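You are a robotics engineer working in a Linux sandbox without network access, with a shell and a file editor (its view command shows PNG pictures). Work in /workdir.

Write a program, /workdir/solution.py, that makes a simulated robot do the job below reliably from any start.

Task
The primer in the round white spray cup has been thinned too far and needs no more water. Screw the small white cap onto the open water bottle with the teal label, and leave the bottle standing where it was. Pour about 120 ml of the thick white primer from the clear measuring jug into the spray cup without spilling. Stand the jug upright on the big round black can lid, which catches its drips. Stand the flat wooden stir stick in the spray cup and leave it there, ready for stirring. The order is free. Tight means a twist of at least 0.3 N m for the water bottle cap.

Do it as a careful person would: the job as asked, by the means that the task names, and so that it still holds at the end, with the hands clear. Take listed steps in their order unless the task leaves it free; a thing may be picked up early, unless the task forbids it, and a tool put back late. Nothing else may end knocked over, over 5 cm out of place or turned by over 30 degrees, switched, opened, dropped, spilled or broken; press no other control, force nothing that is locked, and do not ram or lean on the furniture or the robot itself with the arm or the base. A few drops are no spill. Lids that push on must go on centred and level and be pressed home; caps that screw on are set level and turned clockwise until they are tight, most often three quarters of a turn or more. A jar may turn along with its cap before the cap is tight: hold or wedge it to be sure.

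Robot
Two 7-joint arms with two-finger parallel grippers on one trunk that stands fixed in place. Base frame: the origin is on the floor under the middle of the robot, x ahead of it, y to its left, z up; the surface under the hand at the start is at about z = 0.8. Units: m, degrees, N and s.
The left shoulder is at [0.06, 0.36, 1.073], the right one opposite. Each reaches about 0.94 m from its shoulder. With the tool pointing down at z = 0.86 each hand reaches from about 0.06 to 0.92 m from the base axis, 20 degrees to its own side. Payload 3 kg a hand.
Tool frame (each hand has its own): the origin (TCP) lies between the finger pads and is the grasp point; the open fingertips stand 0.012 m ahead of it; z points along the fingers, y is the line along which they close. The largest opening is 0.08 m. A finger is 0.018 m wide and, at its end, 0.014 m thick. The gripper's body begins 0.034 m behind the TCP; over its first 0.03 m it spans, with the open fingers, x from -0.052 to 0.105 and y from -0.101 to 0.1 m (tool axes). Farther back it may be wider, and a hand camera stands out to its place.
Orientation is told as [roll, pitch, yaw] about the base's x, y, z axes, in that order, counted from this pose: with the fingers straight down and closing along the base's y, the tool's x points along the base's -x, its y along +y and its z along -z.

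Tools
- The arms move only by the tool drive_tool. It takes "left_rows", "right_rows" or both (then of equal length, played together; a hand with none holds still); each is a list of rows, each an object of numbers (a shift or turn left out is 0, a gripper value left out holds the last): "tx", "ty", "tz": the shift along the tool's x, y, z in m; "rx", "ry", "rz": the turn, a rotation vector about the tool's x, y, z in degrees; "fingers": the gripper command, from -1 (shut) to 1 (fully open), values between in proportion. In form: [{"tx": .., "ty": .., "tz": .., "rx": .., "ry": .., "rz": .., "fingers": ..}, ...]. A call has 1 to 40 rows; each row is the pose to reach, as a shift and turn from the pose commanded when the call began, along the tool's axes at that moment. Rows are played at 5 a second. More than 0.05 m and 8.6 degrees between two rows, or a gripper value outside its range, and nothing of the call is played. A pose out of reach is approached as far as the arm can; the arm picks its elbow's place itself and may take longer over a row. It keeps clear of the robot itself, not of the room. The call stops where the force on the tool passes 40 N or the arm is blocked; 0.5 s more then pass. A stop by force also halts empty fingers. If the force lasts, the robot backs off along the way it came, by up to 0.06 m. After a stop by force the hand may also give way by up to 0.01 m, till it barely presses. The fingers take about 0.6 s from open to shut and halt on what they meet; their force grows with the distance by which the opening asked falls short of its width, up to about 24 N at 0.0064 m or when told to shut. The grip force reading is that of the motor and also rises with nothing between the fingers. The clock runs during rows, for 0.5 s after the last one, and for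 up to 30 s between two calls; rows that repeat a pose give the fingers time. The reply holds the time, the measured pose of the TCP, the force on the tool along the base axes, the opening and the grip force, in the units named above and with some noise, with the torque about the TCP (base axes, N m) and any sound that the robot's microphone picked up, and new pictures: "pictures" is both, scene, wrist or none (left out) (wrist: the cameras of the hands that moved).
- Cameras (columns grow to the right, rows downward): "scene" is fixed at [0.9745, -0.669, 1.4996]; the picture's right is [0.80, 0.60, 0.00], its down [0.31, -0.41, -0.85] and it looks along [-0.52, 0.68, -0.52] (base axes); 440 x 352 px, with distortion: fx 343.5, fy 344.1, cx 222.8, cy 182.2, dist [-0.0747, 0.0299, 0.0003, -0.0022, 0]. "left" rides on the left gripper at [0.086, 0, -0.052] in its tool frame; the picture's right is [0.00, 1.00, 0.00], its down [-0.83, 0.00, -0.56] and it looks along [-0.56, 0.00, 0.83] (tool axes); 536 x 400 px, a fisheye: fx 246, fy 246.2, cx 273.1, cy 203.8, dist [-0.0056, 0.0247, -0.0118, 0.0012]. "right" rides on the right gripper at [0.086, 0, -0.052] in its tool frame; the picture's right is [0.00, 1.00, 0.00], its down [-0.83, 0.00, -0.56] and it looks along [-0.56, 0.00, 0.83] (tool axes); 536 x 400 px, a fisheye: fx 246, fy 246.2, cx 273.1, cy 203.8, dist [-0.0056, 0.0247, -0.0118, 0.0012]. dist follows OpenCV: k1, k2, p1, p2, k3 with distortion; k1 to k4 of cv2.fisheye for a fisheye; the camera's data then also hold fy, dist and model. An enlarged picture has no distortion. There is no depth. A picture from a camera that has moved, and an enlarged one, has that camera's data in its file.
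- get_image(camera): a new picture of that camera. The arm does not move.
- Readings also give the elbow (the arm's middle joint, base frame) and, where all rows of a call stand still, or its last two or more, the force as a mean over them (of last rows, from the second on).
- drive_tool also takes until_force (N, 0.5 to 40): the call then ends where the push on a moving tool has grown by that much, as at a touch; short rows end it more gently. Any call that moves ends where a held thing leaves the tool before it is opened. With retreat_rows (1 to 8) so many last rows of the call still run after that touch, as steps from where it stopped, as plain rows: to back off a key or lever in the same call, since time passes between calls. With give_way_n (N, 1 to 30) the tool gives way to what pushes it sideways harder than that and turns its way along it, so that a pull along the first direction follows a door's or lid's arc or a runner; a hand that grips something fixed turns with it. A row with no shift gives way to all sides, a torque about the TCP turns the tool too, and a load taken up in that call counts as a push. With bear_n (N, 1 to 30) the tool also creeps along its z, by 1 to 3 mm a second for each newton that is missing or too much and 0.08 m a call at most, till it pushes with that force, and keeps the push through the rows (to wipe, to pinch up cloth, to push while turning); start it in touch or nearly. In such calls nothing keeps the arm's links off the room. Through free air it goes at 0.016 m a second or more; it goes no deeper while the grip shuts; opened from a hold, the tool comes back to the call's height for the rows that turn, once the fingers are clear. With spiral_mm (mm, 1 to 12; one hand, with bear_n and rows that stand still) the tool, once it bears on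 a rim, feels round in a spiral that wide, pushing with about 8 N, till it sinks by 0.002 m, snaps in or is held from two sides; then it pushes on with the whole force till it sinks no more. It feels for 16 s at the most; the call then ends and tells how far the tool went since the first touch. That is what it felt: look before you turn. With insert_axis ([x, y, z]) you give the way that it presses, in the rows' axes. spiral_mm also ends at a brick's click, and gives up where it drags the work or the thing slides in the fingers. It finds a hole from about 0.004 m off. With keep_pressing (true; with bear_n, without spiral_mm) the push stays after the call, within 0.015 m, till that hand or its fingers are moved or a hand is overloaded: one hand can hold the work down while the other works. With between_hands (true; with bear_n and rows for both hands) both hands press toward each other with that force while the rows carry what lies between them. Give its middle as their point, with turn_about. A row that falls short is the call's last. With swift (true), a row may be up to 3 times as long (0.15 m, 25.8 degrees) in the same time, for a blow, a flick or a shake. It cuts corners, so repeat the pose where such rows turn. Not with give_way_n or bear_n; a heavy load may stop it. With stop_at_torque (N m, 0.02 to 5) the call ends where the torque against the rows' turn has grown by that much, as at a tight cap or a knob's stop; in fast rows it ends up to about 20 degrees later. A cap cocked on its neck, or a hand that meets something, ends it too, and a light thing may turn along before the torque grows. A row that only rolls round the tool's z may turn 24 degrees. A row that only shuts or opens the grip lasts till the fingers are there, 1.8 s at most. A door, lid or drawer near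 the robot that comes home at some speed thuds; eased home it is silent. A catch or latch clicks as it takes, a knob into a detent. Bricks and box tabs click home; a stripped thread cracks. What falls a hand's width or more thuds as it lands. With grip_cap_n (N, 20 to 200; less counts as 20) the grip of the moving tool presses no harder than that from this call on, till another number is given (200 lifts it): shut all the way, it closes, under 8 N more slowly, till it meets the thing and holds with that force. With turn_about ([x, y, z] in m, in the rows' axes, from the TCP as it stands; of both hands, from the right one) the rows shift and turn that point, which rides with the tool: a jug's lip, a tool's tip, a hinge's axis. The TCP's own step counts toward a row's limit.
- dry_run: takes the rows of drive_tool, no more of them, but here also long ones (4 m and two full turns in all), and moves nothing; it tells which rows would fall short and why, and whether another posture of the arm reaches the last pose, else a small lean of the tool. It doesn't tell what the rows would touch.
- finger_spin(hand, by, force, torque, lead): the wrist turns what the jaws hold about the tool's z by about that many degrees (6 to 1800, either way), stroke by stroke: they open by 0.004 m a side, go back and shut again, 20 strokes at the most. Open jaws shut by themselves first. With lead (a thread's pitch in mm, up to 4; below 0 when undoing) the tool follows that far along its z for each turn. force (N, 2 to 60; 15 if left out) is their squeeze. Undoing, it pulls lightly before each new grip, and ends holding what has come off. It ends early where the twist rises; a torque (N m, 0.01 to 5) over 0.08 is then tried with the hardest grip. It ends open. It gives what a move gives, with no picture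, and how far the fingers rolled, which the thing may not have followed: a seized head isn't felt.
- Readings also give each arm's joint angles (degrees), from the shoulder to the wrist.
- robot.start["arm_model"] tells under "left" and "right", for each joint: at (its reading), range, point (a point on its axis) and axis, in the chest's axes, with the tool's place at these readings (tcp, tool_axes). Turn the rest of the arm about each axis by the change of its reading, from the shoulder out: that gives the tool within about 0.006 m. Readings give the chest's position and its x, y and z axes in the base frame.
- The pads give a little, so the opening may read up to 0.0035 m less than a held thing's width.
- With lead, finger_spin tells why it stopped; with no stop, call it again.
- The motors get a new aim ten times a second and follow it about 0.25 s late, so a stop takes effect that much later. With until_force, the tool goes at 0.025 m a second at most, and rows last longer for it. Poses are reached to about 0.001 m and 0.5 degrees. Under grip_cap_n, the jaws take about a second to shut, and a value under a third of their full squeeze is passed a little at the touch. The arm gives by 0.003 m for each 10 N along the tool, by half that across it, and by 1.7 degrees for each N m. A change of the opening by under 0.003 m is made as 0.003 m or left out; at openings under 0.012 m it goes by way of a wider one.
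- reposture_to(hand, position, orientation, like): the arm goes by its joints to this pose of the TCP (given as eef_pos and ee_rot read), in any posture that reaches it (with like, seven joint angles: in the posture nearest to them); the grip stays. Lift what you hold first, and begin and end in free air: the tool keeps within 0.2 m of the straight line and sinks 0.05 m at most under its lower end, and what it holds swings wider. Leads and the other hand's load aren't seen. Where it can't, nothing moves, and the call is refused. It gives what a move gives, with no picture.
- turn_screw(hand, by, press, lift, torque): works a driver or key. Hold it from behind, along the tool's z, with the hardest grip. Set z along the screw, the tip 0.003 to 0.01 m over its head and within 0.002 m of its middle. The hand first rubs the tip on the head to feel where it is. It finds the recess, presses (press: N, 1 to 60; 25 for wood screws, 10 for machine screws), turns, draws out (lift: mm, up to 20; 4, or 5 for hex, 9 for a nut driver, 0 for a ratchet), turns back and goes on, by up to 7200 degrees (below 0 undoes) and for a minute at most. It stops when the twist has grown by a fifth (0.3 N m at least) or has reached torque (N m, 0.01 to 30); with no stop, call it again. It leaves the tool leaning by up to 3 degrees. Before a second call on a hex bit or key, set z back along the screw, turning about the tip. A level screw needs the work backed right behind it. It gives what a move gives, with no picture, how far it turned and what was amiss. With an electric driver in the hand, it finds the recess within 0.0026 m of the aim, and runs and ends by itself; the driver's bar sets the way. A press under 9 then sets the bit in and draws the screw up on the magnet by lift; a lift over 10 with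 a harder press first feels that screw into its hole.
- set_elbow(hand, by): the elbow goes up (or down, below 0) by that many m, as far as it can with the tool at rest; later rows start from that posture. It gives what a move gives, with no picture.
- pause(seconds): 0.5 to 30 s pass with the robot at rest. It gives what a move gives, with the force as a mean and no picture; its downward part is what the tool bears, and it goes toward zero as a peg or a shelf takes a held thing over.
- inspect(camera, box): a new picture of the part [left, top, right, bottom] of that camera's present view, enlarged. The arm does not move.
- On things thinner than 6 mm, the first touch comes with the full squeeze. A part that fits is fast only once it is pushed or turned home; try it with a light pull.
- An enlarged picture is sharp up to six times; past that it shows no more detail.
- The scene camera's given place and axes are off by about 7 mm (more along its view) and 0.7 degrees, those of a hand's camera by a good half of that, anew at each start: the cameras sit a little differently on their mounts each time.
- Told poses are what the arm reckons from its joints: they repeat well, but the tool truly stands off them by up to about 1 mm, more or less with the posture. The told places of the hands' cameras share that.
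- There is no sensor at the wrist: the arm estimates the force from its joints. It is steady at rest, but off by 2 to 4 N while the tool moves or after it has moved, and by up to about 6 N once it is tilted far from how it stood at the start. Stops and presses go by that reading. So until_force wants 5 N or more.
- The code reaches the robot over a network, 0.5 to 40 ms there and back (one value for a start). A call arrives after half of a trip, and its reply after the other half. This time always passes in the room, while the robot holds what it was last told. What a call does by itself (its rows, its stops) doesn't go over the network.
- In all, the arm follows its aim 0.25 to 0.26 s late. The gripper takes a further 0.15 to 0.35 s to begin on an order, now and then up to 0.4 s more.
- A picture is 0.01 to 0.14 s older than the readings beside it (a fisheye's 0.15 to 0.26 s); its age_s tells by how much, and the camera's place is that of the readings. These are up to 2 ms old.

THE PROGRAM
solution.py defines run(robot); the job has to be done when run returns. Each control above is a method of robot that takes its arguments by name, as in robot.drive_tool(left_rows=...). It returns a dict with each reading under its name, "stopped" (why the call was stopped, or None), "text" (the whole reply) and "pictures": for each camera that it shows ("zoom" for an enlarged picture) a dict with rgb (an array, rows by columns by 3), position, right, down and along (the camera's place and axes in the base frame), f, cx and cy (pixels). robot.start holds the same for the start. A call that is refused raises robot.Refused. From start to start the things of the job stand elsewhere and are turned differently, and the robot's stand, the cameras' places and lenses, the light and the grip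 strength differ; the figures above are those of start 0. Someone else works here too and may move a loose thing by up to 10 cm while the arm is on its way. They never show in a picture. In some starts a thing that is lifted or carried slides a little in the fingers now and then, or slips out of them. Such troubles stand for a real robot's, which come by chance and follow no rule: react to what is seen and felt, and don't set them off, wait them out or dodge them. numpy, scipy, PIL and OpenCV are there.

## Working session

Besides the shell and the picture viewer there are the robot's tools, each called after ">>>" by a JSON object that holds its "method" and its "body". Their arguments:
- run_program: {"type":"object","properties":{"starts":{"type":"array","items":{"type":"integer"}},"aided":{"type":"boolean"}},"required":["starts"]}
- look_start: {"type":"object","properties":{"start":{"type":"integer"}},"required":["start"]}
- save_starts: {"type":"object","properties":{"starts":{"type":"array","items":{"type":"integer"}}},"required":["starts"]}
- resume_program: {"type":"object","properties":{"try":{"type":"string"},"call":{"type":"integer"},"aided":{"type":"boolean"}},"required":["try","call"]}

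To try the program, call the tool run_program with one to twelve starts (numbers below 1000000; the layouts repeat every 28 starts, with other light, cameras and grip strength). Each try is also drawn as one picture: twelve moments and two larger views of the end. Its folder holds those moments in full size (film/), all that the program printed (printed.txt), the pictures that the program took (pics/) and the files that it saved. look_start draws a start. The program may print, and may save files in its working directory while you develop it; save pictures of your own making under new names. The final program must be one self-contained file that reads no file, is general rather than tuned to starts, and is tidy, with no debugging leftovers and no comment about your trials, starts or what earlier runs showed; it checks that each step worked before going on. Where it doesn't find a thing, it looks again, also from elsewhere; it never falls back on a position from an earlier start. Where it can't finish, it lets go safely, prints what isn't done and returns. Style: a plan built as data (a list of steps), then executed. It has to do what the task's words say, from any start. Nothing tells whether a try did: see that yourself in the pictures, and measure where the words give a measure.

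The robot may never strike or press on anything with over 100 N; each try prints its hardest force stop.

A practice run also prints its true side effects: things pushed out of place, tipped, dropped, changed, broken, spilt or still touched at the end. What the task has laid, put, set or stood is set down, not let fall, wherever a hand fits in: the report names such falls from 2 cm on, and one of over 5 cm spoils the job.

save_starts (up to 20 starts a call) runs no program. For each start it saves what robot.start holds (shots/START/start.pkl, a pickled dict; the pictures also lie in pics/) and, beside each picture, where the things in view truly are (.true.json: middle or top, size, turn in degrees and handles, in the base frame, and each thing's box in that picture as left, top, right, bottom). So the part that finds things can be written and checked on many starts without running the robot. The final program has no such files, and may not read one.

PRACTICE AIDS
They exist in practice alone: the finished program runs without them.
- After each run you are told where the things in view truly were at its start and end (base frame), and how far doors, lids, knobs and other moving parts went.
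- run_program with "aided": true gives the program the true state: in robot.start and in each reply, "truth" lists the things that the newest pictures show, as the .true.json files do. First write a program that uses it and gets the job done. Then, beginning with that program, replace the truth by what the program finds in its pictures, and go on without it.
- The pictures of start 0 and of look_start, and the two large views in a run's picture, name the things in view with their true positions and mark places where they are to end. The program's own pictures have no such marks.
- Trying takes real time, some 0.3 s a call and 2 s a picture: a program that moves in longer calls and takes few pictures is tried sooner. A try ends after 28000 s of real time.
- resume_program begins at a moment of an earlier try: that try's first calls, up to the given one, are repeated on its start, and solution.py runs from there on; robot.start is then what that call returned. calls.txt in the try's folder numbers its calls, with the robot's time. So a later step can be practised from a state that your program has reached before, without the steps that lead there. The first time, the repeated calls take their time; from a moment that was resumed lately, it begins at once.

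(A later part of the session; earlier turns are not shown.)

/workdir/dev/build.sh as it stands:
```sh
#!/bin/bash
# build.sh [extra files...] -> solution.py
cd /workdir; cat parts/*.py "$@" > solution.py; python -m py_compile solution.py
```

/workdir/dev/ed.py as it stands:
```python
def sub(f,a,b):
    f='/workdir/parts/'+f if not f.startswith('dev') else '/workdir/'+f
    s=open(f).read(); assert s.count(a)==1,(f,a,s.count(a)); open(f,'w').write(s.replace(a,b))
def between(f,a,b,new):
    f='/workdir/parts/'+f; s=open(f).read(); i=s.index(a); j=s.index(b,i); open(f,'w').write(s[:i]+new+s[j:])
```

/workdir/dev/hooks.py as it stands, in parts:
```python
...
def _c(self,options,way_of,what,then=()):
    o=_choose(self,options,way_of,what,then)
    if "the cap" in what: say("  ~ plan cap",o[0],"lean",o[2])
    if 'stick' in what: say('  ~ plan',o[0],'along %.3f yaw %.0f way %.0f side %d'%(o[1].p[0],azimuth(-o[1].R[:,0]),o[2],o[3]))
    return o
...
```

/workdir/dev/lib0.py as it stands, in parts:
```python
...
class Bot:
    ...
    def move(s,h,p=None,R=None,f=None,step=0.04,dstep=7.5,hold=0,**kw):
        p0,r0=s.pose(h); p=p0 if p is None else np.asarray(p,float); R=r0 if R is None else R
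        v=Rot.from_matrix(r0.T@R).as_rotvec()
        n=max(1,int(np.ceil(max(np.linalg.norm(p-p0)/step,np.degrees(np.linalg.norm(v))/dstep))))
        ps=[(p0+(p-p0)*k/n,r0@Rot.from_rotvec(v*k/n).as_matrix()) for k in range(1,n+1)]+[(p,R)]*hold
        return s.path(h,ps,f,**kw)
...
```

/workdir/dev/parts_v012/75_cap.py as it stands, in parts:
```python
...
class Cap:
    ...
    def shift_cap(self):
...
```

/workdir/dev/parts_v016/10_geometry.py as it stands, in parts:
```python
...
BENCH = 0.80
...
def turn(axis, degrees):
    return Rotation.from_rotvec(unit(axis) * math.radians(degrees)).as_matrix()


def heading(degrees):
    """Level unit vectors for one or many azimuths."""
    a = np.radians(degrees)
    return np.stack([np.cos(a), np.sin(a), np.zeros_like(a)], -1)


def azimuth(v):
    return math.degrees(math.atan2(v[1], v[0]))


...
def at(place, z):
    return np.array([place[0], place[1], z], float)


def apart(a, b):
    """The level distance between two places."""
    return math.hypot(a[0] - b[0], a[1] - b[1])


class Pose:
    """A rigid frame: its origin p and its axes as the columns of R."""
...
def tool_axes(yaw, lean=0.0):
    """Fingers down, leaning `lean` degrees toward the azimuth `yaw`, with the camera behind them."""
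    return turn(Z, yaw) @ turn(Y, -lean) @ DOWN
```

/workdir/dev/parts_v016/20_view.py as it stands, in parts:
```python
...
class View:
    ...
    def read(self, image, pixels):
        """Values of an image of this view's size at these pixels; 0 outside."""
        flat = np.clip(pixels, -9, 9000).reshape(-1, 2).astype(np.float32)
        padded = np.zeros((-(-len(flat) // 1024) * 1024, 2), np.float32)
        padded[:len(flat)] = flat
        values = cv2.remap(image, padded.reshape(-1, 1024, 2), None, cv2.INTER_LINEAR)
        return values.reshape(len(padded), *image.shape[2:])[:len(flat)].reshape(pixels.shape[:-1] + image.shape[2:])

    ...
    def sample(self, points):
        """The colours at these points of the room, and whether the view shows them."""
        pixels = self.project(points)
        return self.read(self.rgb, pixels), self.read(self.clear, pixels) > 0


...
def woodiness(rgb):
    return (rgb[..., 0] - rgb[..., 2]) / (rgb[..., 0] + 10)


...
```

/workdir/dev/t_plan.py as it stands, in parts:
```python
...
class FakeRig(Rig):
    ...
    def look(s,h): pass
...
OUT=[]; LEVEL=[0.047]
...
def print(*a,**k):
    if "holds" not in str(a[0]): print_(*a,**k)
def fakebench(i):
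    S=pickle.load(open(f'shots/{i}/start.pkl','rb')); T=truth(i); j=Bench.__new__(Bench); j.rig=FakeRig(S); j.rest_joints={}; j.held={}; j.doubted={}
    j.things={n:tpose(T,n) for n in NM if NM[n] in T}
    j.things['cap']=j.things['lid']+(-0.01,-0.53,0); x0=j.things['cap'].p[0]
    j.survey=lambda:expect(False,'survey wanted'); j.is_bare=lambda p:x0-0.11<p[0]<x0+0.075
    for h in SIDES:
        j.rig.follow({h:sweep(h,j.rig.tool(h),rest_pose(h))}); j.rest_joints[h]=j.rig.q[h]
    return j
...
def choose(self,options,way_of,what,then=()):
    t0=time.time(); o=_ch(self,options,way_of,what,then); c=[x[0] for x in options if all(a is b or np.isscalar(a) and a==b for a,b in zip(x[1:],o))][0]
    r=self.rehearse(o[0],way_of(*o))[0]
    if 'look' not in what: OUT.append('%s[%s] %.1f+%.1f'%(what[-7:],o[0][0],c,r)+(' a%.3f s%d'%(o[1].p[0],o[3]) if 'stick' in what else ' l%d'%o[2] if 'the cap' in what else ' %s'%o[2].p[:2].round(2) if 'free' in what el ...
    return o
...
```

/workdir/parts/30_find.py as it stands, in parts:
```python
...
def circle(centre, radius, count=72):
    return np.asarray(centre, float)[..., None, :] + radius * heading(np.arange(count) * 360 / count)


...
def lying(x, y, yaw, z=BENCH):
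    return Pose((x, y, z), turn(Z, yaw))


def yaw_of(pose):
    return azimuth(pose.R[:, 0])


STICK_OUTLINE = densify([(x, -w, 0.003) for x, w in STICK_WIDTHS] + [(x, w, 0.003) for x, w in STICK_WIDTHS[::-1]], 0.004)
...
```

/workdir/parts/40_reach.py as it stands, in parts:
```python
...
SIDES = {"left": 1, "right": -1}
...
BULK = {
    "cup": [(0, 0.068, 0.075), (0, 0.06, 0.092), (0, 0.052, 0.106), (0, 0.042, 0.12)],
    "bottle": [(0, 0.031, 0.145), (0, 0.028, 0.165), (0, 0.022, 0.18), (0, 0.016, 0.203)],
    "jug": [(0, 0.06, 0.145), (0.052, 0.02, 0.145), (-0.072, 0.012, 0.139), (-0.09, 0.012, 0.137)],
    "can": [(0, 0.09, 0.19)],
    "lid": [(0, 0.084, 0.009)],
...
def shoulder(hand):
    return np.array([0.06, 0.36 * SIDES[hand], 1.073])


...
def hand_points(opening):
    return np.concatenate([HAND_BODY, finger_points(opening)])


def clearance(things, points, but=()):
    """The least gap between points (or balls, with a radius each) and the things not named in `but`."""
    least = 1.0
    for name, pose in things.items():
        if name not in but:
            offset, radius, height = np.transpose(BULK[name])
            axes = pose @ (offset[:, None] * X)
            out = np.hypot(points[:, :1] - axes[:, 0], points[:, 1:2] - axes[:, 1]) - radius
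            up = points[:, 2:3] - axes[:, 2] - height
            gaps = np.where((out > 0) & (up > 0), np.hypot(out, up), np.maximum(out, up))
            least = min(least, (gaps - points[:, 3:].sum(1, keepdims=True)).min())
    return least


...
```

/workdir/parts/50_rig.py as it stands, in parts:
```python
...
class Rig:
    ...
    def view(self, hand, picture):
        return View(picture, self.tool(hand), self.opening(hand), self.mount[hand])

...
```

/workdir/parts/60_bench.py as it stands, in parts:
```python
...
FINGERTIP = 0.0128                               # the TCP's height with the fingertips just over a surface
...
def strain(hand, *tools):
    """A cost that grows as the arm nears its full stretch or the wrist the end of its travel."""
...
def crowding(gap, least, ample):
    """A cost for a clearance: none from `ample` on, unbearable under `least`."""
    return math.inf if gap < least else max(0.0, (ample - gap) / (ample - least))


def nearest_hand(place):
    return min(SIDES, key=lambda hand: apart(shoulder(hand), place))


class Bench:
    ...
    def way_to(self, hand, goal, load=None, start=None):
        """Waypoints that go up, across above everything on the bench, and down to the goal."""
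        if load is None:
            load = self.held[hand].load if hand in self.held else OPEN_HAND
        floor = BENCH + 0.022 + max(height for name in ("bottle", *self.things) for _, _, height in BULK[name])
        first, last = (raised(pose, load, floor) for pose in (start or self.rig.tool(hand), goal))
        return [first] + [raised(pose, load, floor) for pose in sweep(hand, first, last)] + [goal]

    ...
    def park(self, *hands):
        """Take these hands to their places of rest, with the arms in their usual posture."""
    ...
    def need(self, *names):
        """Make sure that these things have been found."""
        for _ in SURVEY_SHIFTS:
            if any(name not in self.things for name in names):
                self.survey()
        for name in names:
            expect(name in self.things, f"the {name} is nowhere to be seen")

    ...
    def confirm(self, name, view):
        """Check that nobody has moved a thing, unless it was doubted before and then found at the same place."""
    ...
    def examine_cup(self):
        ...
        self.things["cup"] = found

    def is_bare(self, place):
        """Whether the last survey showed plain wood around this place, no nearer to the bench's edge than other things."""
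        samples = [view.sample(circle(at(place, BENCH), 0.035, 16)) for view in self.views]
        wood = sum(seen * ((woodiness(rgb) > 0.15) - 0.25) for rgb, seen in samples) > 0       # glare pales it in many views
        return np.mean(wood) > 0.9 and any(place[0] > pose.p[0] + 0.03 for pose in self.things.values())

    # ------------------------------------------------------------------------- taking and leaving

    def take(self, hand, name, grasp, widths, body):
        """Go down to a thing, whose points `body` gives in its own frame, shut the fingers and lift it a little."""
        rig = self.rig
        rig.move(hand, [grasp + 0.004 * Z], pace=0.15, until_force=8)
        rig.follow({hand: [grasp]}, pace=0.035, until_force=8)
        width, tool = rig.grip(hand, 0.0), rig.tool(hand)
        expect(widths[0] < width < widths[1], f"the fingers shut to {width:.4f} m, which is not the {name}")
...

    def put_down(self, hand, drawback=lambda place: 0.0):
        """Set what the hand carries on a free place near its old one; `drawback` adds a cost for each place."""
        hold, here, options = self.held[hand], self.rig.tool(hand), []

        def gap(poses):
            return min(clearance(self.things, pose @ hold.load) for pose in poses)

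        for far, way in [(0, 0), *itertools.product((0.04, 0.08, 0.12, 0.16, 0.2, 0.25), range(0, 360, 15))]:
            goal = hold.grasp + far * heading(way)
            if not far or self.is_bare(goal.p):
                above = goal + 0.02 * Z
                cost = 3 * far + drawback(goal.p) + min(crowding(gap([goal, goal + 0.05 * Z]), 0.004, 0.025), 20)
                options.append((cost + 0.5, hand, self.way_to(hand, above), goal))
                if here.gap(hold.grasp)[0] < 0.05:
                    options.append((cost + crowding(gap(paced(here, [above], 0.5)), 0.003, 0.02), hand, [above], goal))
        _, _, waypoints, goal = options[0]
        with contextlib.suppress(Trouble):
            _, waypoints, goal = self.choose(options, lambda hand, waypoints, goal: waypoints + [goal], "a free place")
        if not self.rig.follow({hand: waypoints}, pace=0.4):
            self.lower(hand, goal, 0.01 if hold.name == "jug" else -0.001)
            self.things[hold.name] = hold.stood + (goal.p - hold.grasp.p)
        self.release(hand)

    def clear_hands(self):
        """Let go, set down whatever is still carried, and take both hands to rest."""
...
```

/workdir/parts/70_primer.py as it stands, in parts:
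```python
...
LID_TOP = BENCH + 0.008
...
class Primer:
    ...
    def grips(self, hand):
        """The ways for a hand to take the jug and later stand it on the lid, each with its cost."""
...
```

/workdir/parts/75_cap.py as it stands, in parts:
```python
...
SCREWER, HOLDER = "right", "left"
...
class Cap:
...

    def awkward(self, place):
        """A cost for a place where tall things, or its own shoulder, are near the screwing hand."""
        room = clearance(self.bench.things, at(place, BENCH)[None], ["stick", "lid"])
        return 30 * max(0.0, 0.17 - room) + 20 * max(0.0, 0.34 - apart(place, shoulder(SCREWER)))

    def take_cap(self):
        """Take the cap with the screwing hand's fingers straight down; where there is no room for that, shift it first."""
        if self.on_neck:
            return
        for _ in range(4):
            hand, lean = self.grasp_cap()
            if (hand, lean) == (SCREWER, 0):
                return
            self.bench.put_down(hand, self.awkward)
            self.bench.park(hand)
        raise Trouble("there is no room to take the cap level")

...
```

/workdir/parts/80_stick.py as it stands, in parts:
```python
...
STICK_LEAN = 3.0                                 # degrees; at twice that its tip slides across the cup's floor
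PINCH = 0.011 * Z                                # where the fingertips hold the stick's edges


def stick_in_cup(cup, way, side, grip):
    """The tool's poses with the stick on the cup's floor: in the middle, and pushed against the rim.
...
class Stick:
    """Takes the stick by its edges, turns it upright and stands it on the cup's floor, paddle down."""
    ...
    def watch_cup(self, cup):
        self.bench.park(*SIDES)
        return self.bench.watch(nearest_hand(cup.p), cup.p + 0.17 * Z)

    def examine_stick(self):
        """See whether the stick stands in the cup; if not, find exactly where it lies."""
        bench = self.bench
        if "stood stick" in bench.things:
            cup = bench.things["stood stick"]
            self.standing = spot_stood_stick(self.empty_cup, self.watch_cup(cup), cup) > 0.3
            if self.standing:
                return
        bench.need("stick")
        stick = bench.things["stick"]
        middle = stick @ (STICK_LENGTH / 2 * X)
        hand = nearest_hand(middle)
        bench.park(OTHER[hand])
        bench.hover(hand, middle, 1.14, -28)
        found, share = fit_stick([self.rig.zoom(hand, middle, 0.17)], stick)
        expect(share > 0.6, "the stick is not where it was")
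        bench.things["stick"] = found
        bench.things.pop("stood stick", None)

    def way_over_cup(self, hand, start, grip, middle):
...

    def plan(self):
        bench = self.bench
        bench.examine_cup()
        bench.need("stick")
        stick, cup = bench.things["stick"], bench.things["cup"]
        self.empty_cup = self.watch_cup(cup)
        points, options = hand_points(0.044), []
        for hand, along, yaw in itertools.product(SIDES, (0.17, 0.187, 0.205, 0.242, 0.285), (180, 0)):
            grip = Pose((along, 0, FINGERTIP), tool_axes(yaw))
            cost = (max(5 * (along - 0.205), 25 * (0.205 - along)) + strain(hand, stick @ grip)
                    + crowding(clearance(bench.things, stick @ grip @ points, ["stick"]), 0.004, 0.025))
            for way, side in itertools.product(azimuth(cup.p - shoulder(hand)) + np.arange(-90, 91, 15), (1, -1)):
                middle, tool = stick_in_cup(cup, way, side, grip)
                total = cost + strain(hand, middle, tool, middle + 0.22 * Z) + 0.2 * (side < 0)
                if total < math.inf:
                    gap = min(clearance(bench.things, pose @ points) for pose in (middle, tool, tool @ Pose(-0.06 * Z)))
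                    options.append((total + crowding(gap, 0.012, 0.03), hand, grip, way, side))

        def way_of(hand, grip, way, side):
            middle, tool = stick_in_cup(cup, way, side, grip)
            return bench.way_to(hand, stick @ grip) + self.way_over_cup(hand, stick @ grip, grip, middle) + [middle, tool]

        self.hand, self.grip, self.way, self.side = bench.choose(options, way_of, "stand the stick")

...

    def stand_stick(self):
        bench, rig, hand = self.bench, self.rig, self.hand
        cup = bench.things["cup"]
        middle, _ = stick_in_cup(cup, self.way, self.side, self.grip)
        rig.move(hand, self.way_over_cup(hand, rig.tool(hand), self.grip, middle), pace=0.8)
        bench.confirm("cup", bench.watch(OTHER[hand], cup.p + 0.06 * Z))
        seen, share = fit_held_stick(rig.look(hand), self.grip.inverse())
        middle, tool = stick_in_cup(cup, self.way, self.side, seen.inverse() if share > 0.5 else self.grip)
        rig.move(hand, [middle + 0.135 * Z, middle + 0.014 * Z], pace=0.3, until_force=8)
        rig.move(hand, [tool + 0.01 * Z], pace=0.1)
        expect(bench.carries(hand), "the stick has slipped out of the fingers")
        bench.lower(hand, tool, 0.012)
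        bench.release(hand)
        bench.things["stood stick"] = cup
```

View /workdir/dev/v.png

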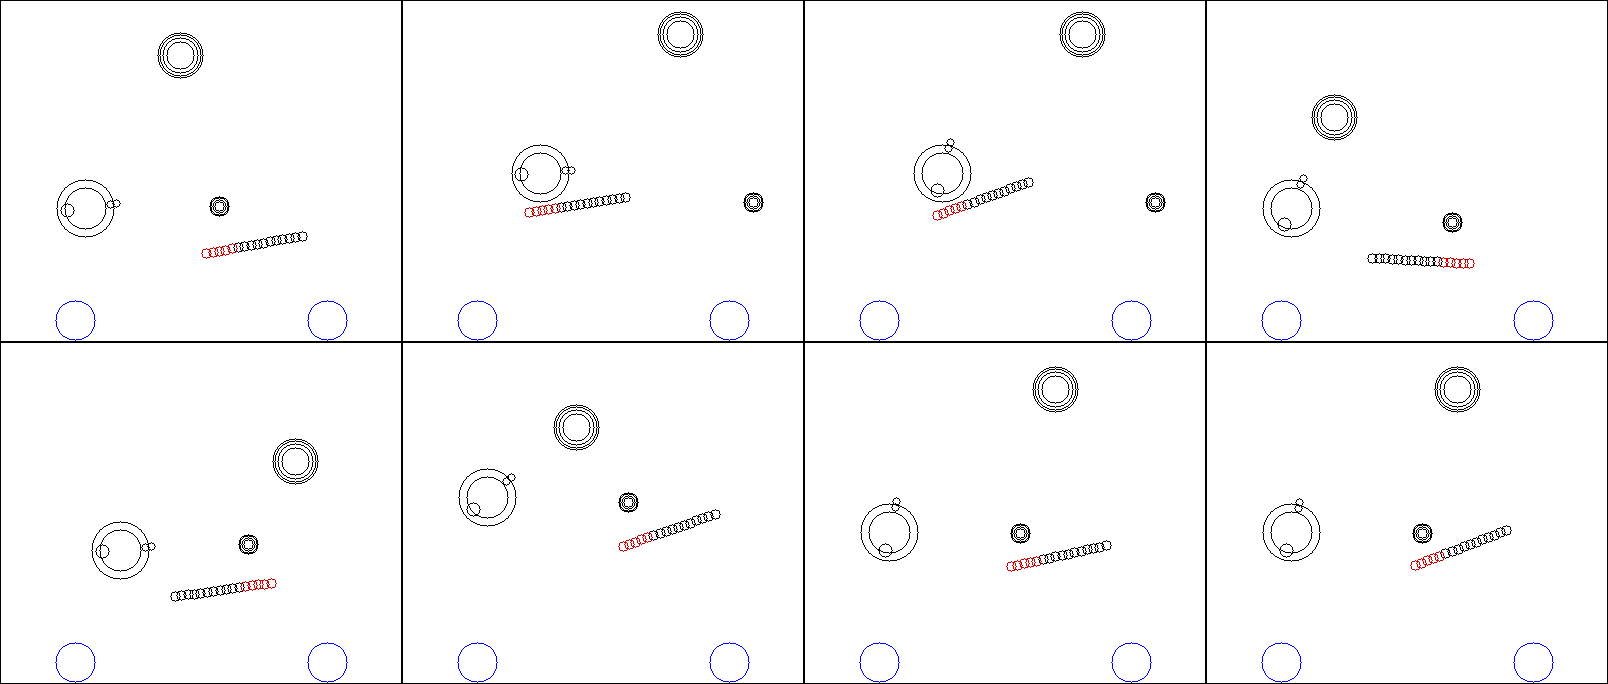

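```bash
cd /workdir; python - <<'E'
exec(open('/workdir/dev/ed.py').read())
f='80_stick.py'
between(f,'    def plan(self):','    def stand_stick','''    def grips(self, *places):
        """The ways to pinch the lying stick at these distances from its tip, each with its cost and hand."""
        things = self.bench.things
        for hand, along, yaw in itertools.product(SIDES, places, (180, 0)):
            grip = Pose((along, 0, FINGERTIP), tool_axes(yaw))
            gap = clearance(things, things["stick"] @ grip @ STICK_HAND, ["stick"])
            yield strain(hand, things["stick"] @ grip) + crowding(gap, 0.004, 0.025), hand, grip

    def plan(self):
        bench = self.bench
        bench.examine_cup()
        bench.need("stick")
        stick, cup, options = bench.things["stick"], bench.things["cup"], []
        self.empty_cup = self.watch_cup(cup)
        for cost, hand, grip in self.grips(0.205, 0.242, 0.285):
            for way, side in itertools.product(azimuth(cup.p - shoulder(hand)) + np.arange(-90, 91, 15), (1, -1)):
                middle, tool = stick_in_cup(cup, way, side, grip)
                total = cost + 5 * (grip.p[0] - 0.205) + strain(hand, middle, tool, middle + 0.22 * Z) + 0.2 * (side < 0)
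                if total < math.inf:
                    gap = min(clearance(bench.things, pose @ STICK_HAND) for pose in (middle, tool, tool @ Pose(-0.06 * Z)))
                    options.append((total + crowding(gap, 0.012, 0.03), hand, grip, way, side))

        def way_of(hand, grip, way, side):
            middle, tool = stick_in_cup(cup, way, side, grip)
            return bench.way_to(hand, stick @ grip) + self.way_over_cup(hand, stick @ grip, grip, middle) + [middle, tool]

        try:
            self.hand, self.grip, self.way, self.side = bench.choose(options, way_of, "stand the stick")
        except Trouble:
            self.shift_stick()
            raise

    def shift_stick(self):
        """Take the stick by any part that is free, and lay it where its grip end has more room."""
        bench, stick = self.bench, self.bench.things["stick"]
        self.hand, self.grip = bench.choose(list(self.grips(*np.linspace(0.02, 0.2, 10), 0.242, 0.285)),
                                            lambda hand, grip: bench.way_to(hand, stick @ grip), "the stick")
        self.take_stick()
        bench.put_down(self.hand, lambda shift: bench.hemmed_in(stick @ (0.24 * X) + shift, nearest_hand(bench.things["cup"].p)))

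    def take_stick(self):
        bench, rig, hand = self.bench, self.rig, self.hand
        grasp = bench.things["stick"] @ self.grip
        rig.move(hand, bench.way_to(hand, grasp + 0.03 * Z), opening=0.044)
        bench.confirm("stick", rig.look(hand))
        bench.take(hand, "stick", grasp, (0.018, 0.031), STICK_OUTLINE)

''')
sub(f,'''PINCH = 0.011 * Z                                # where the fingertips hold the stick's edges
''','''PINCH = 0.011 * Z                                # where the fingertips hold the stick's edges
STICK_HAND = hand_points(0.044)
''')
f='75_cap.py'
between(f,'    def awkward','    def take_cap','')
sub(f,'''            self.bench.put_down(hand, self.awkward)
            self.bench.park(hand)
''','''            place = bench.held[hand].stood.p
            bench.put_down(hand, lambda shift: bench.hemmed_in(place + shift, SCREWER))
            bench.park(hand)
''')
sub(f,'''        if self.on_neck:
            return
        for _ in range(4):''','''        bench = self.bench
        if self.on_neck:
            return
        for _ in range(4):''')
f='60_bench.py'
between(f,'    def is_bare','    # ------------------------------------------------------------------------- taking','''    def is_bare(self, place):
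        """Whether the last survey showed plain wood around this place; glare pales it in many of the views."""
        samples = [view.sample(circle(at(place, BENCH), 0.035, 16)) for view in self.views]
        return np.mean(sum(seen * ((woodiness(rgb) > 0.15) - 0.25) for rgb, seen in samples) > 0) > 0.9

    def hemmed_in(self, place, hand):
        """A cost for a place to be grasped at: tall things, or the hand's own shoulder, should not be near."""
        room = clearance(self.things, at(place, BENCH)[None], ["stick", "lid", "cap"])
        return 30 * max(0.0, 0.17 - room) + 20 * max(0.0, 0.34 - apart(place, shoulder(hand)))

''')
between(f,'    def put_down','        def gap(poses)','''    def put_down(self, hand, drawback=lambda shift: 0.0):
        """Set what the hand carries on a free place near its old one; `drawback` adds a cost for each shift."""
        hold, here, options = self.held[hand], self.rig.tool(hand), []
        edge = min((front(name, pose) + 0.02 for name, pose in self.things.items()), default=math.inf)
        to_edge = max(0.0, front(hold.name, hold.stood) - edge)       # the bench is known to reach so far toward the robot

''')
sub(f,'''            goal = hold.grasp + far * heading(way)
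            if not far or self.is_bare(goal.p):
                above = goal + 0.02 * Z
                cost = 3 * far + drawback(goal.p) +''','''            shift = far * heading(way)
            goal = hold.grasp + shift
            if not far or (shift[0] > -to_edge - 0.001 and self.is_bare(goal.p)):
                above = goal + 0.02 * Z
                cost = 3 * far + drawback(shift) +''')
sub('40_reach.py','''def clearance(things''','''def front(name, pose):
    """The least x that a thing reaches to."""
    return min((pose @ (offset * X))[0] - radius for offset, radius, _ in BULK[name])


def clearance(things''')
E
cat > dev/t_mc.py <<'E'
exec(open('/workdir/dev/t_plan.py').read().split("if __name__=='__main__':\n  for i in map")[0])
for i in map(int,sys.argv[1:]):
    rng=np.random.default_rng(i); res=[]
    while len(res)<int(os.environ.get('N',6)):
        j=fakebench(i); OUT.clear(); T=j.things; cap=T.pop('cap'); T['jug']=Pose(at(T['lid'].p,LID_TOP),turn(Z,rng.uniform(90,200)))
        s=T['stick']; mid=s@(0.1525*X)+rng.uniform(0.05,0.1)*heading(rng.uniform(0,360)); yaw=yaw_of(s)+rng.uniform(-20,20)
        T['stick']=lying(mid[0],mid[1],yaw)@Pose(-0.1525*X); pts=T['stick']@STICK_OUTLINE
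        if pts[:,0].min()<T['lid'].p[0]-0.18 or clearance(T,pts,['stick'])<0.01: continue
        st=Stick(j); x0=T['lid'].p[0]; r=''
        for attempt in range(4):
            pad=j.things['stick']@(np.linspace(0,0.17,18)[:,None]*X)
            j.is_bare=lambda p:x0-0.15<p[0]<x0+0.06 and np.linalg.norm(pad[:,:2]-p[:2],axis=1).min()>0.045
            try:
                for a in (st.examine_stick,st.plan,st.take_stick,st.stand_stick): a()
                r+='ok'; break
            except Trouble as e:
                r+='s' if 'stand the' in str(e) else 'F(%s)'%e; j.clear_hands()
        res.append(r)
    print(i,*res,flush=True)
E
(python dev/t_mc.py 0 13 16 17 > dev/p0.txt 2>&1 &  python dev/t_mc.py 18 22 26 > dev/p1.txt 2>&1; wait); cat dev/p0.txt dev/p1.txt | cut -c1-250
```

```text
Traceback (most recent call last):
  File "/workdir/parts/80_stick.py", line 87, in plan
    self.hand, self.grip, self.way, self.side = bench.choose(options, way_of, "stand the stick")
                                                ~~~~~~~~~~~~^^^^^^^^^^^^^^^^^^^^^^^^^^^^^^^^^^^^
  File "<string>", line 43, in choose
  File "/workdir/parts/60_bench.py", line 89, in choose
    raise Trouble(f"no hand finds a way to {what}")
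Trouble: no hand finds a way to stand the stick

During handling of the above exception, another exception occurred:

Traceback (most recent call last):
  File "/workdir/dev/t_mc.py", line 14, in <module>
    for a in (st.examine_stick,st.plan,st.take_stick,st.stand_stick): a()
                                                                      ~^^
  File "/workdir/parts/80_stick.py", line 89, in plan
    self.shift_stick()
    ~~~~~~~~~~~~~~~~^^
  File "/workdir/parts/80_stick.py", line 95, in shift_stick
    self.hand, self.grip = bench.choose(list(self.grips(*np.linspace(0.02, 0.2, 10), 0.242, 0.285)),
                           ~~~~~~~~~~~~^^^^^^^^^^^^^^^^^^^^^^^^^^^^^^^^^^^^^^^^^^^^^^^^^^^^^^^^^^^^^
  File "<string>", line 45, in choose
IndexError: list index out of range
Traceback (most recent call last):
  File "/workdir/parts/80_stick.py", line 87, in plan
    self.hand, self.grip, self.way, self.side = bench.choose(options, way_of, "stand the stick")
                                                ~~~~~~~~~~~~^^^^^^^^^^^^^^^^^^^^^^^^^^^^^^^^^^^^
  File "<string>", line 43, in choose
  File "/workdir/parts/60_bench.py", line 89, in choose
    raise Trouble(f"no hand finds a way to {what}")
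Trouble: no hand finds a way to stand the stick

During handling of the above exception, another exception occurred:

Traceback (most recent call last):
  File "/workdir/dev/t_mc.py", line 14, in <module>
    for a in (st.examine_stick,st.plan,st.take_stick,st.stand_stick): a()
                                                                      ~^^
  File "/workdir/parts/80_stick.py", line 89, in plan
    self.shift_stick()
    ~~~~~~~~~~~~~~~~^^
  File "/workdir/parts/80_stick.py", line 95, in shift_stick
    self.hand, self.grip = bench.choose(list(self.grips(*np.linspace(0.02, 0.2, 10), 0.242, 0.285)),
                           ~~~~~~~~~~~~^^^^^^^^^^^^^^^^^^^^^^^^^^^^^^^^^^^^^^^^^^^^^^^^^^^^^^^^^^^^^
  File "<string>", line 45, in choose
IndexError: list index out of range
```

```bash
cd /workdir; sed -i "s/if 'stick' in what else/if 'stand the stick' in what else/" dev/t_plan.py; sed -i "s/if 'stick' in what: say/if 'stand the stick' in what: say/" dev/hooks.py
(python dev/t_mc.py 0 13 16 17 > dev/p0.txt 2>&1 &  python dev/t_mc.py 18 22 26 > dev/p1.txt 2>&1; wait); cat dev/p0.txt dev/p1.txt | tail -20| cut -c1-250
```

```text
0 ok ok sok ok sok ok
13 sok sok ok ok ok ok
16 ok sok sok ok sok ok
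17 ok ok ok ok ok sok
18 ok ssss ok ok ssss ok
22 ssss ok ssss ok ok ok
26 ok ok ok sok ok sok
```

```bash
cd /workdir; sed -i "s/        res.append(r)/        res.append(r)\n        if 'sss' in r and os.environ.get('V'): print({k:v.p[:2].round(2) for k,v in T.items()},round(yaw),[o for o in OUT])/" dev/t_mc.py; (V=1 python dev/t_mc.py 18 > dev/p0.txt 2>&1 &  V=1 python dev/t_mc.py 22 > dev/p1.txt 2>&1; wait); cat dev/p0.txt dev/p1.txt | sed 's/array//g' | cut -c1-600
```

```text
{'cup': ([ 0.63, -0.27]), 'jug': ([0.38, 0.23]), 'lid': ([0.38, 0.23]), 'bottle': ([ 0.4 , -0.14]), 'stick': ([0.24, 0.1 ])} -83 ['e stick[l] 0.0+0.0', 'e place[l] 2.9+0.0 [0.25 0.04]', 'e stick[l] 0.0+0.0', 'e place[l] 2.9+0.0 [0.25 0.04]', 'e stick[l] 0.0+0.0', 'e place[l] 2.9+0.0 [0.25 0.04]', 'e stick[l] 0.0+0.0', 'e place[l] 2.9+0.0 [0.25 0.04]']
{'cup': ([ 0.63, -0.27]), 'jug': ([0.38, 0.23]), 'lid': ([0.38, 0.23]), 'bottle': ([ 0.4 , -0.14]), 'stick': ([0.24, 0.09])} -82 ['e stick[l] 0.0+0.0', 'e place[l] 3.2+0.0 [0.25 0.03]', 'e stick[l] 0.0+0.0', 'e place[l] 3.2+0.0 [0.25 0.03]', 'e stick[l] 0.0+0.0', 'e place[l] 3.2+0.0 [0.25 0.03]', 'e stick[l] 0.0+0.0', 'e place[l] 3.2+0.0 [0.25 0.03]']
18 ok ssss ok ok ssss ok
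{'cup': ([0.73, 0.08]), 'jug': ([0.53, 0.33]), 'lid': ([0.53, 0.33]), 'bottle': ([ 0.52, -0.07]), 'stick': ([ 0.49, -0.33])} 109 ['e stick[l] 0.0+0.0', 'e place[l] 2.6+0.0 [ 0.45 -0.24]', 'e stick[l] 0.0+0.0', 'e place[l] 2.6+0.0 [ 0.45 -0.24]', 'e stick[l] 0.0+0.0', 'e place[l] 2.6+0.0 [ 0.45 -0.24]', 'e stick[l] 0.0+0.0', 'e place[l] 2.6+0.0 [ 0.45 -0.24]']
{'cup': ([0.73, 0.08]), 'jug': ([0.53, 0.33]), 'lid': ([0.53, 0.33]), 'bottle': ([ 0.52, -0.07]), 'stick': ([ 0.47, -0.35])} 103 ['e stick[l] 0.0+0.0', 'e place[l] 2.9+0.0 [ 0.45 -0.25]', 'e stick[l] 0.0+0.0', 'e place[l] 2.9+0.0 [ 0.45 -0.25]', 'e stick[l] 0.0+0.0', 'e place[l] 2.9+0.0 [ 0.45 -0.25]', 'e stick[l] 0.0+0.0', 'e place[l] 2.9+0.0 [ 0.45 -0.25]']
22 ssss ok ssss ok ok ok
```

```bash
cd /workdir; python - <<'E'
exec(open('/workdir/dev/ed.py').read())
between('80_stick.py','    def shift_stick','    def take_stick','''    def shift_stick(self):
        """Take the stick by any part that is free, and lay it where its grip end has more room."""
        bench, stick = self.bench, self.bench.things["stick"]
        options = [(cost - 8 * grip.p[0], hand, grip) for cost, hand, grip in self.grips(*np.linspace(0.02, 0.2, 10))]
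        self.hand, self.grip = bench.choose(options, lambda hand, grip: bench.way_to(hand, stick @ grip), "the stick")
        self.take_stick()
        bench.put_down(self.hand, lambda shift: 2 * bench.hemmed_in(stick @ (0.22 * X) + shift))

''')
between('60_bench.py','    def hemmed_in','    # ------------------------------------------------------------------------- taking','''    def hemmed_in(self, place):
        """A cost for a place where tall things leave a hand little room."""
        return 30 * max(0.0, 0.17 - clearance(self.things, at(place, BENCH)[None], ["stick", "lid", "cap"]))

''')
f='75_cap.py'
sub(f,'''            place = bench.held[hand].stood.p
            bench.put_down(hand, lambda shift: bench.hemmed_in(place + shift, SCREWER))
            bench.park(hand)
''','''            self.shift_cap(hand)
''')
sub(f,'''        bench = self.bench
        if self.on_neck:
            return
        for _ in range(4):''','''        if self.on_neck:
            return
        for _ in range(4):''')
sub(f,'''    def take_cap(self):''','''    def shift_cap(self, hand):
        """Set the held cap down away from tall things and from the screwing hand's shoulder."""
        bench, place = self.bench, self.bench.held[hand].stood.p
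        bench.put_down(hand, lambda shift: bench.hemmed_in(place + shift)
                       + 20 * max(0.0, 0.34 - apart(place + shift, shoulder(SCREWER))))
        bench.park(hand)

    def take_cap(self):''')
E
(N=10 V=1 python dev/t_mc.py 18 0 13 > dev/p0.txt 2>&1 &  N=10 V=1 python dev/t_mc.py 22 16 17 26 > dev/p1.txt 2>&1; wait); cat dev/p0.txt dev/p1.txt | sed 's/array//g' | cut -c1-400
```

```text
18 ok sok ok ok sok ok ok ok ok ok
0 ok ok sok ok sok ok ok ok ok ok
13 sok sok ok ok ok ok ok ok sok ok
22 sok ok sok ok ok ok ok sok ok ok
16 ok sok sok ok sok ok ok ok ok ok
17 ok ok ok ok ok sok ok sok sok sok
26 ok ok ok sok ok sok ok sok ok ok
```

```bash
cd /workdir; cat > dev/x_only.py <<'E'

_mp=make_plan
def make_plan(bench): return _mp(bench)[3:]
E
dev/build.sh dev/hooks.py dev/x_only.py; tail -8 solution.py; CAP=1 python dev/t_plan.py 0 2 5 7 15 17 19 20 24 25 | cut -c1-200
```

```text
    o=_choose(self,options,way_of,what,then)
    if "the cap" in what: say("  ~ plan cap",o[0],"lean",o[2])
    if 'stand the stick' in what: say('  ~ plan',o[0],'along %.3f yaw %.0f way %.0f side %d'%(o[1].p[0],azimuth(-o[1].R[:,0]),o[2],o[3]))
    return o
Bench.choose=_c

_mp=make_plan
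def make_plan(bench): return _mp(bench)[3:]
0 the cap[r] 4.4+0.9 l-25 | e place[r] 1.0+0.5 [ 0.51 -0.1 ] | the cap[r] 0.0+0.0 l0 |  bottle[l] 0.5+0.0 2s
2 the cap[r] 4.6+0.9 l-8 | e place[r] 0.5+0.7 [ 0.41 -0.4 ] | the cap[r] 0.0+0.2 l0 |  bottle[l] 0.0+0.3 2s
5 the cap[r] 4.1+0.3 l-25 | e place[r] 0.3+0.0 [ 0.41 -0.42] | the cap[r] 0.3+0.7 l0 |  bottle[l] 0.9+0.0 2s
7 the cap[r] 4.3+0.8 l-8 | e place[r] 0.6+0.4 [ 0.42 -0.46] | the cap[r] 0.0+0.0 l0 |  bottle[l] 0.8+0.0 2s
15 the cap[r] 4.0+0.3 l-25 | e place[r] 0.4+0.0 [ 0.5  -0.08] | the cap[r] 0.0+0.1 l0 |  bottle[l] 0.5+0.0 2s
17 the cap[l] 5.1+0.9 l-25 | e place[l] 1.3+0.5 [0.43 0.04] | the cap[r] 0.0+0.2 l0 |  bottle[l] 0.0+0.3 2s
19 the cap[l] 4.4+0.0 l15 | e place[l] 0.4+0.0 [ 0.47 -0.18] | the cap[r] 0.0+0.0 l0 |  bottle[l] 0.5+0.2 2s
20 the cap[l] 4.9+0.0 l15 | e place[l] 0.7+0.0 [ 0.4  -0.32] | the cap[r] 0.0+0.3 l0 |  bottle[l] 0.5+0.1 2s
24 the cap[r] 4.5+0.8 l-25 | e place[r] 1.0+0.4 [ 0.46 -0.05] | the cap[r] 0.0+0.2 l0 |  bottle[l] 0.0+0.9 2s
25 the cap[r] 4.3+0.7 l8 | e place[r] 0.4+0.2 [ 0.49 -0.42] | the cap[r] 0.0+0.0 l0 |  bottle[l] 0.1+0.9 2s
```

>>> {"method": "run_program", "body": {"starts": [96,95,102,92], "aided": true}}

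```text
start 96: the program ran to its end; ended at 357 s after 143 calls; force stops 3, the hardest at 40 N; side effects: none; picture: runs/019_start96/film.png
truly, at the start (base frame, m): water bottle middle [0.513, -0.024, 0.899], turned 78.0 degrees; measuring jug middle [0.518, 0.155, 0.872], turned -102.0 degrees; spray cup middle [0.724, 0.257, 0.86], turned -153.0 degrees; primer can lid middle [0.53, 0.38, 0.804], turned -90.0 degrees; stir stick middle [0.42, 0.05, 0.802], turned -90.0 degrees; water bottle cap middle [0.52, -0.15, 0.805], turned -90.0 degrees
truly, at the end (base frame, m): water bottle middle [0.513, -0.024, 0.899], turned 78.0 degrees; measuring jug middle [0.521, 0.172, 0.872], turned -101.0 degrees; spray cup middle [0.728, 0.257, 0.86], turned -152.0 degrees; primer can lid middle [0.53, 0.38, 0.804], turned -90.0 degrees; stir stick middle [0.757, 0.268, 0.957], turned -159.0 degrees
stand the stir stick in the spray cup: the right hand ended 0.049 m and 1 degrees off its goal: stopped in row 22 (right hand): the force on the tool passed its limit at 40 N (the readings are from after the stop); the commanded pose is now the measured one
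stand the stir stick in the spray cup: the right hand ended 0.038 m and 0 degrees off its goal: stopped in row 22 (right hand): the force on the tool passed its limit at 40 N (the readings are from after the stop); the commanded pose is now the measured one
stand the stir stick in the spray cup: the right hand ended 0.038 m and 0 degrees off its goal: stopped in row 22 (right hand): the force on the tool passed its limit at 40 N (the readings are from after the stop); the commanded pose is now the measured one
stand the stir stick in the spray cup: no hand finds a way to stand the stick
done: stand the stir stick in the spray cup
calls 143 clock 357.4 real 696

start 95: the program ran to its end; ended at 246 s after 89 calls; force stops 0; side effects: none; picture: runs/019_start95/film.png
truly, at the start (base frame, m): water bottle middle [0.391, -0.22, 0.899], turned 104.0 degrees; measuring jug middle [0.375, -0.061, 0.872], turned -66.0 degrees; spray cup middle [0.704, -0.363, 0.86], turned 55.0 degrees; primer can lid middle [0.38, 0.18, 0.804], turned -90.0 degrees; stir stick middle [0.27, -0.15, 0.802], turned -90.0 degrees; water bottle cap middle [0.37, -0.35, 0.805], turned -90.0 degrees
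truly, at the end (base frame, m): water bottle middle [0.391, -0.22, 0.899], turned 104.0 degrees; measuring jug middle [0.375, -0.061, 0.872], turned -66.0 degrees; spray cup middle [0.704, -0.363, 0.86], turned 55.0 degrees; primer can lid middle [0.38, 0.18, 0.804], turned -90.0 degrees; stir stick middle [0.27, -0.15, 0.802], turned -90.0 degrees; gun battery latch middle [0.546, 0.67, 1.032], turned to -0.0 degrees (shut 0.0, open 45.0); gun battery middle [0.606, 0.664, 1.031], turned -6.0 degrees; spray gun middle [0.676, 0.657, 0.911], turned -6.0 degrees
truly, parts that move: primer can bail turns from 127 (shut) to 0 (open) degrees: 127 at the start, 127 to 127 on the way, 127 at the end; gun battery latch turns from 0 (shut) to 45 (open) degrees: -0 at the start, -0 to -0 on the way, -0 at the end; spray gun flow knob turns from 0 (shut) to 180 (open) degrees: 90 at the start, 90 to 90 on the way, 90 at the end
stand the stir stick in the spray cup: no hand finds a way to the stick
stand the stir stick in the spray cup: no hand finds a way to the stick
stand the stir stick in the spray cup: no hand finds a way to the stick
stand the stir stick in the spray cup: no hand finds a way to the stick
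stand the stir stick in the spray cup: no hand finds a way to the stick
NOT DONE: stand the stir stick in the spray cup
calls 89 clock 246.2 real 452

start 102: the program ran to its end; ended at 215 s after 62 calls; force stops 0; side effects: none; picture: runs/019_start102/film.png
truly, at the start (base frame, m): water bottle middle [0.397, -0.136, 0.899], turned 12.0 degrees; measuring jug middle [0.41, 0.015, 0.872], turned -90.0 degrees; spray cup middle [0.634, -0.271, 0.86], turned 139.0 degrees; primer can lid middle [0.38, 0.23, 0.804], turned -90.0 degrees; stir stick middle [0.232, -0.102, 0.802], turned 88.0 degrees; water bottle cap middle [0.37, -0.3, 0.805], turned -90.0 degrees; paint can key middle [0.784, 0.171, 0.803], turned -51.0 degrees
truly, at the end (base frame, m): water bottle middle [0.397, -0.136, 0.899], turned 12.0 degrees; measuring jug middle [0.41, 0.015, 0.872], turned -90.0 degrees; spray cup middle [0.634, -0.27, 0.86], turned 139.0 degrees; primer can lid middle [0.38, 0.23, 0.804], turned -90.0 degrees; stir stick middle [0.636, -0.24, 0.957], turned -94.0 degrees; gun battery middle [0.606, 0.714, 1.031], turned -6.0 degrees
truly, parts that move: primer can bail turns from 127 (shut) to 0 (open) degrees: 127 at the start, 127 to 127 on the way, 127 at the end; gun battery latch turns from 0 (shut) to 45 (open) degrees: -0 at the start, -0 to -0 on the way, -0 at the end
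stand the stir stick in the spray cup: the stick is nowhere to be seen
done: stand the stir stick in the spray cup
calls 62 clock 214.5 real 487

start 92: the program ran to its end; ended at 100 s after 37 calls; force stops 0; side effects: none; picture: runs/019_start92/film.png
truly, at the start (base frame, m): water bottle middle [0.403, 0.022, 0.899], turned -32.0 degrees; measuring jug middle [0.338, 0.196, 0.872], turned -11.0 degrees; spray cup middle [0.623, -0.135, 0.86], turned -152.0 degrees; primer can lid middle [0.43, 0.38, 0.804], turned -90.0 degrees; stir stick middle [0.278, -0.052, 0.802], turned 84.0 degrees; water bottle cap middle [0.42, -0.15, 0.805], turned -90.0 degrees
truly, at the end (base frame, m): water bottle middle [0.403, 0.022, 0.899], turned -32.0 degrees; measuring jug middle [0.338, 0.196, 0.872], turned -11.0 degrees; spray cup middle [0.623, -0.136, 0.86], turned -151.0 degrees; primer can lid middle [0.43, 0.38, 0.804], turned -90.0 degrees; stir stick middle [0.654, -0.137, 0.957], turned 175.0 degrees
truly, parts that move: primer can bail turns from 127 (shut) to 0 (open) degrees: 127 at the start, 127 to 127 on the way, 127 at the end
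done: stand the stir stick in the spray cup
calls 37 clock 99.8 real 278
```

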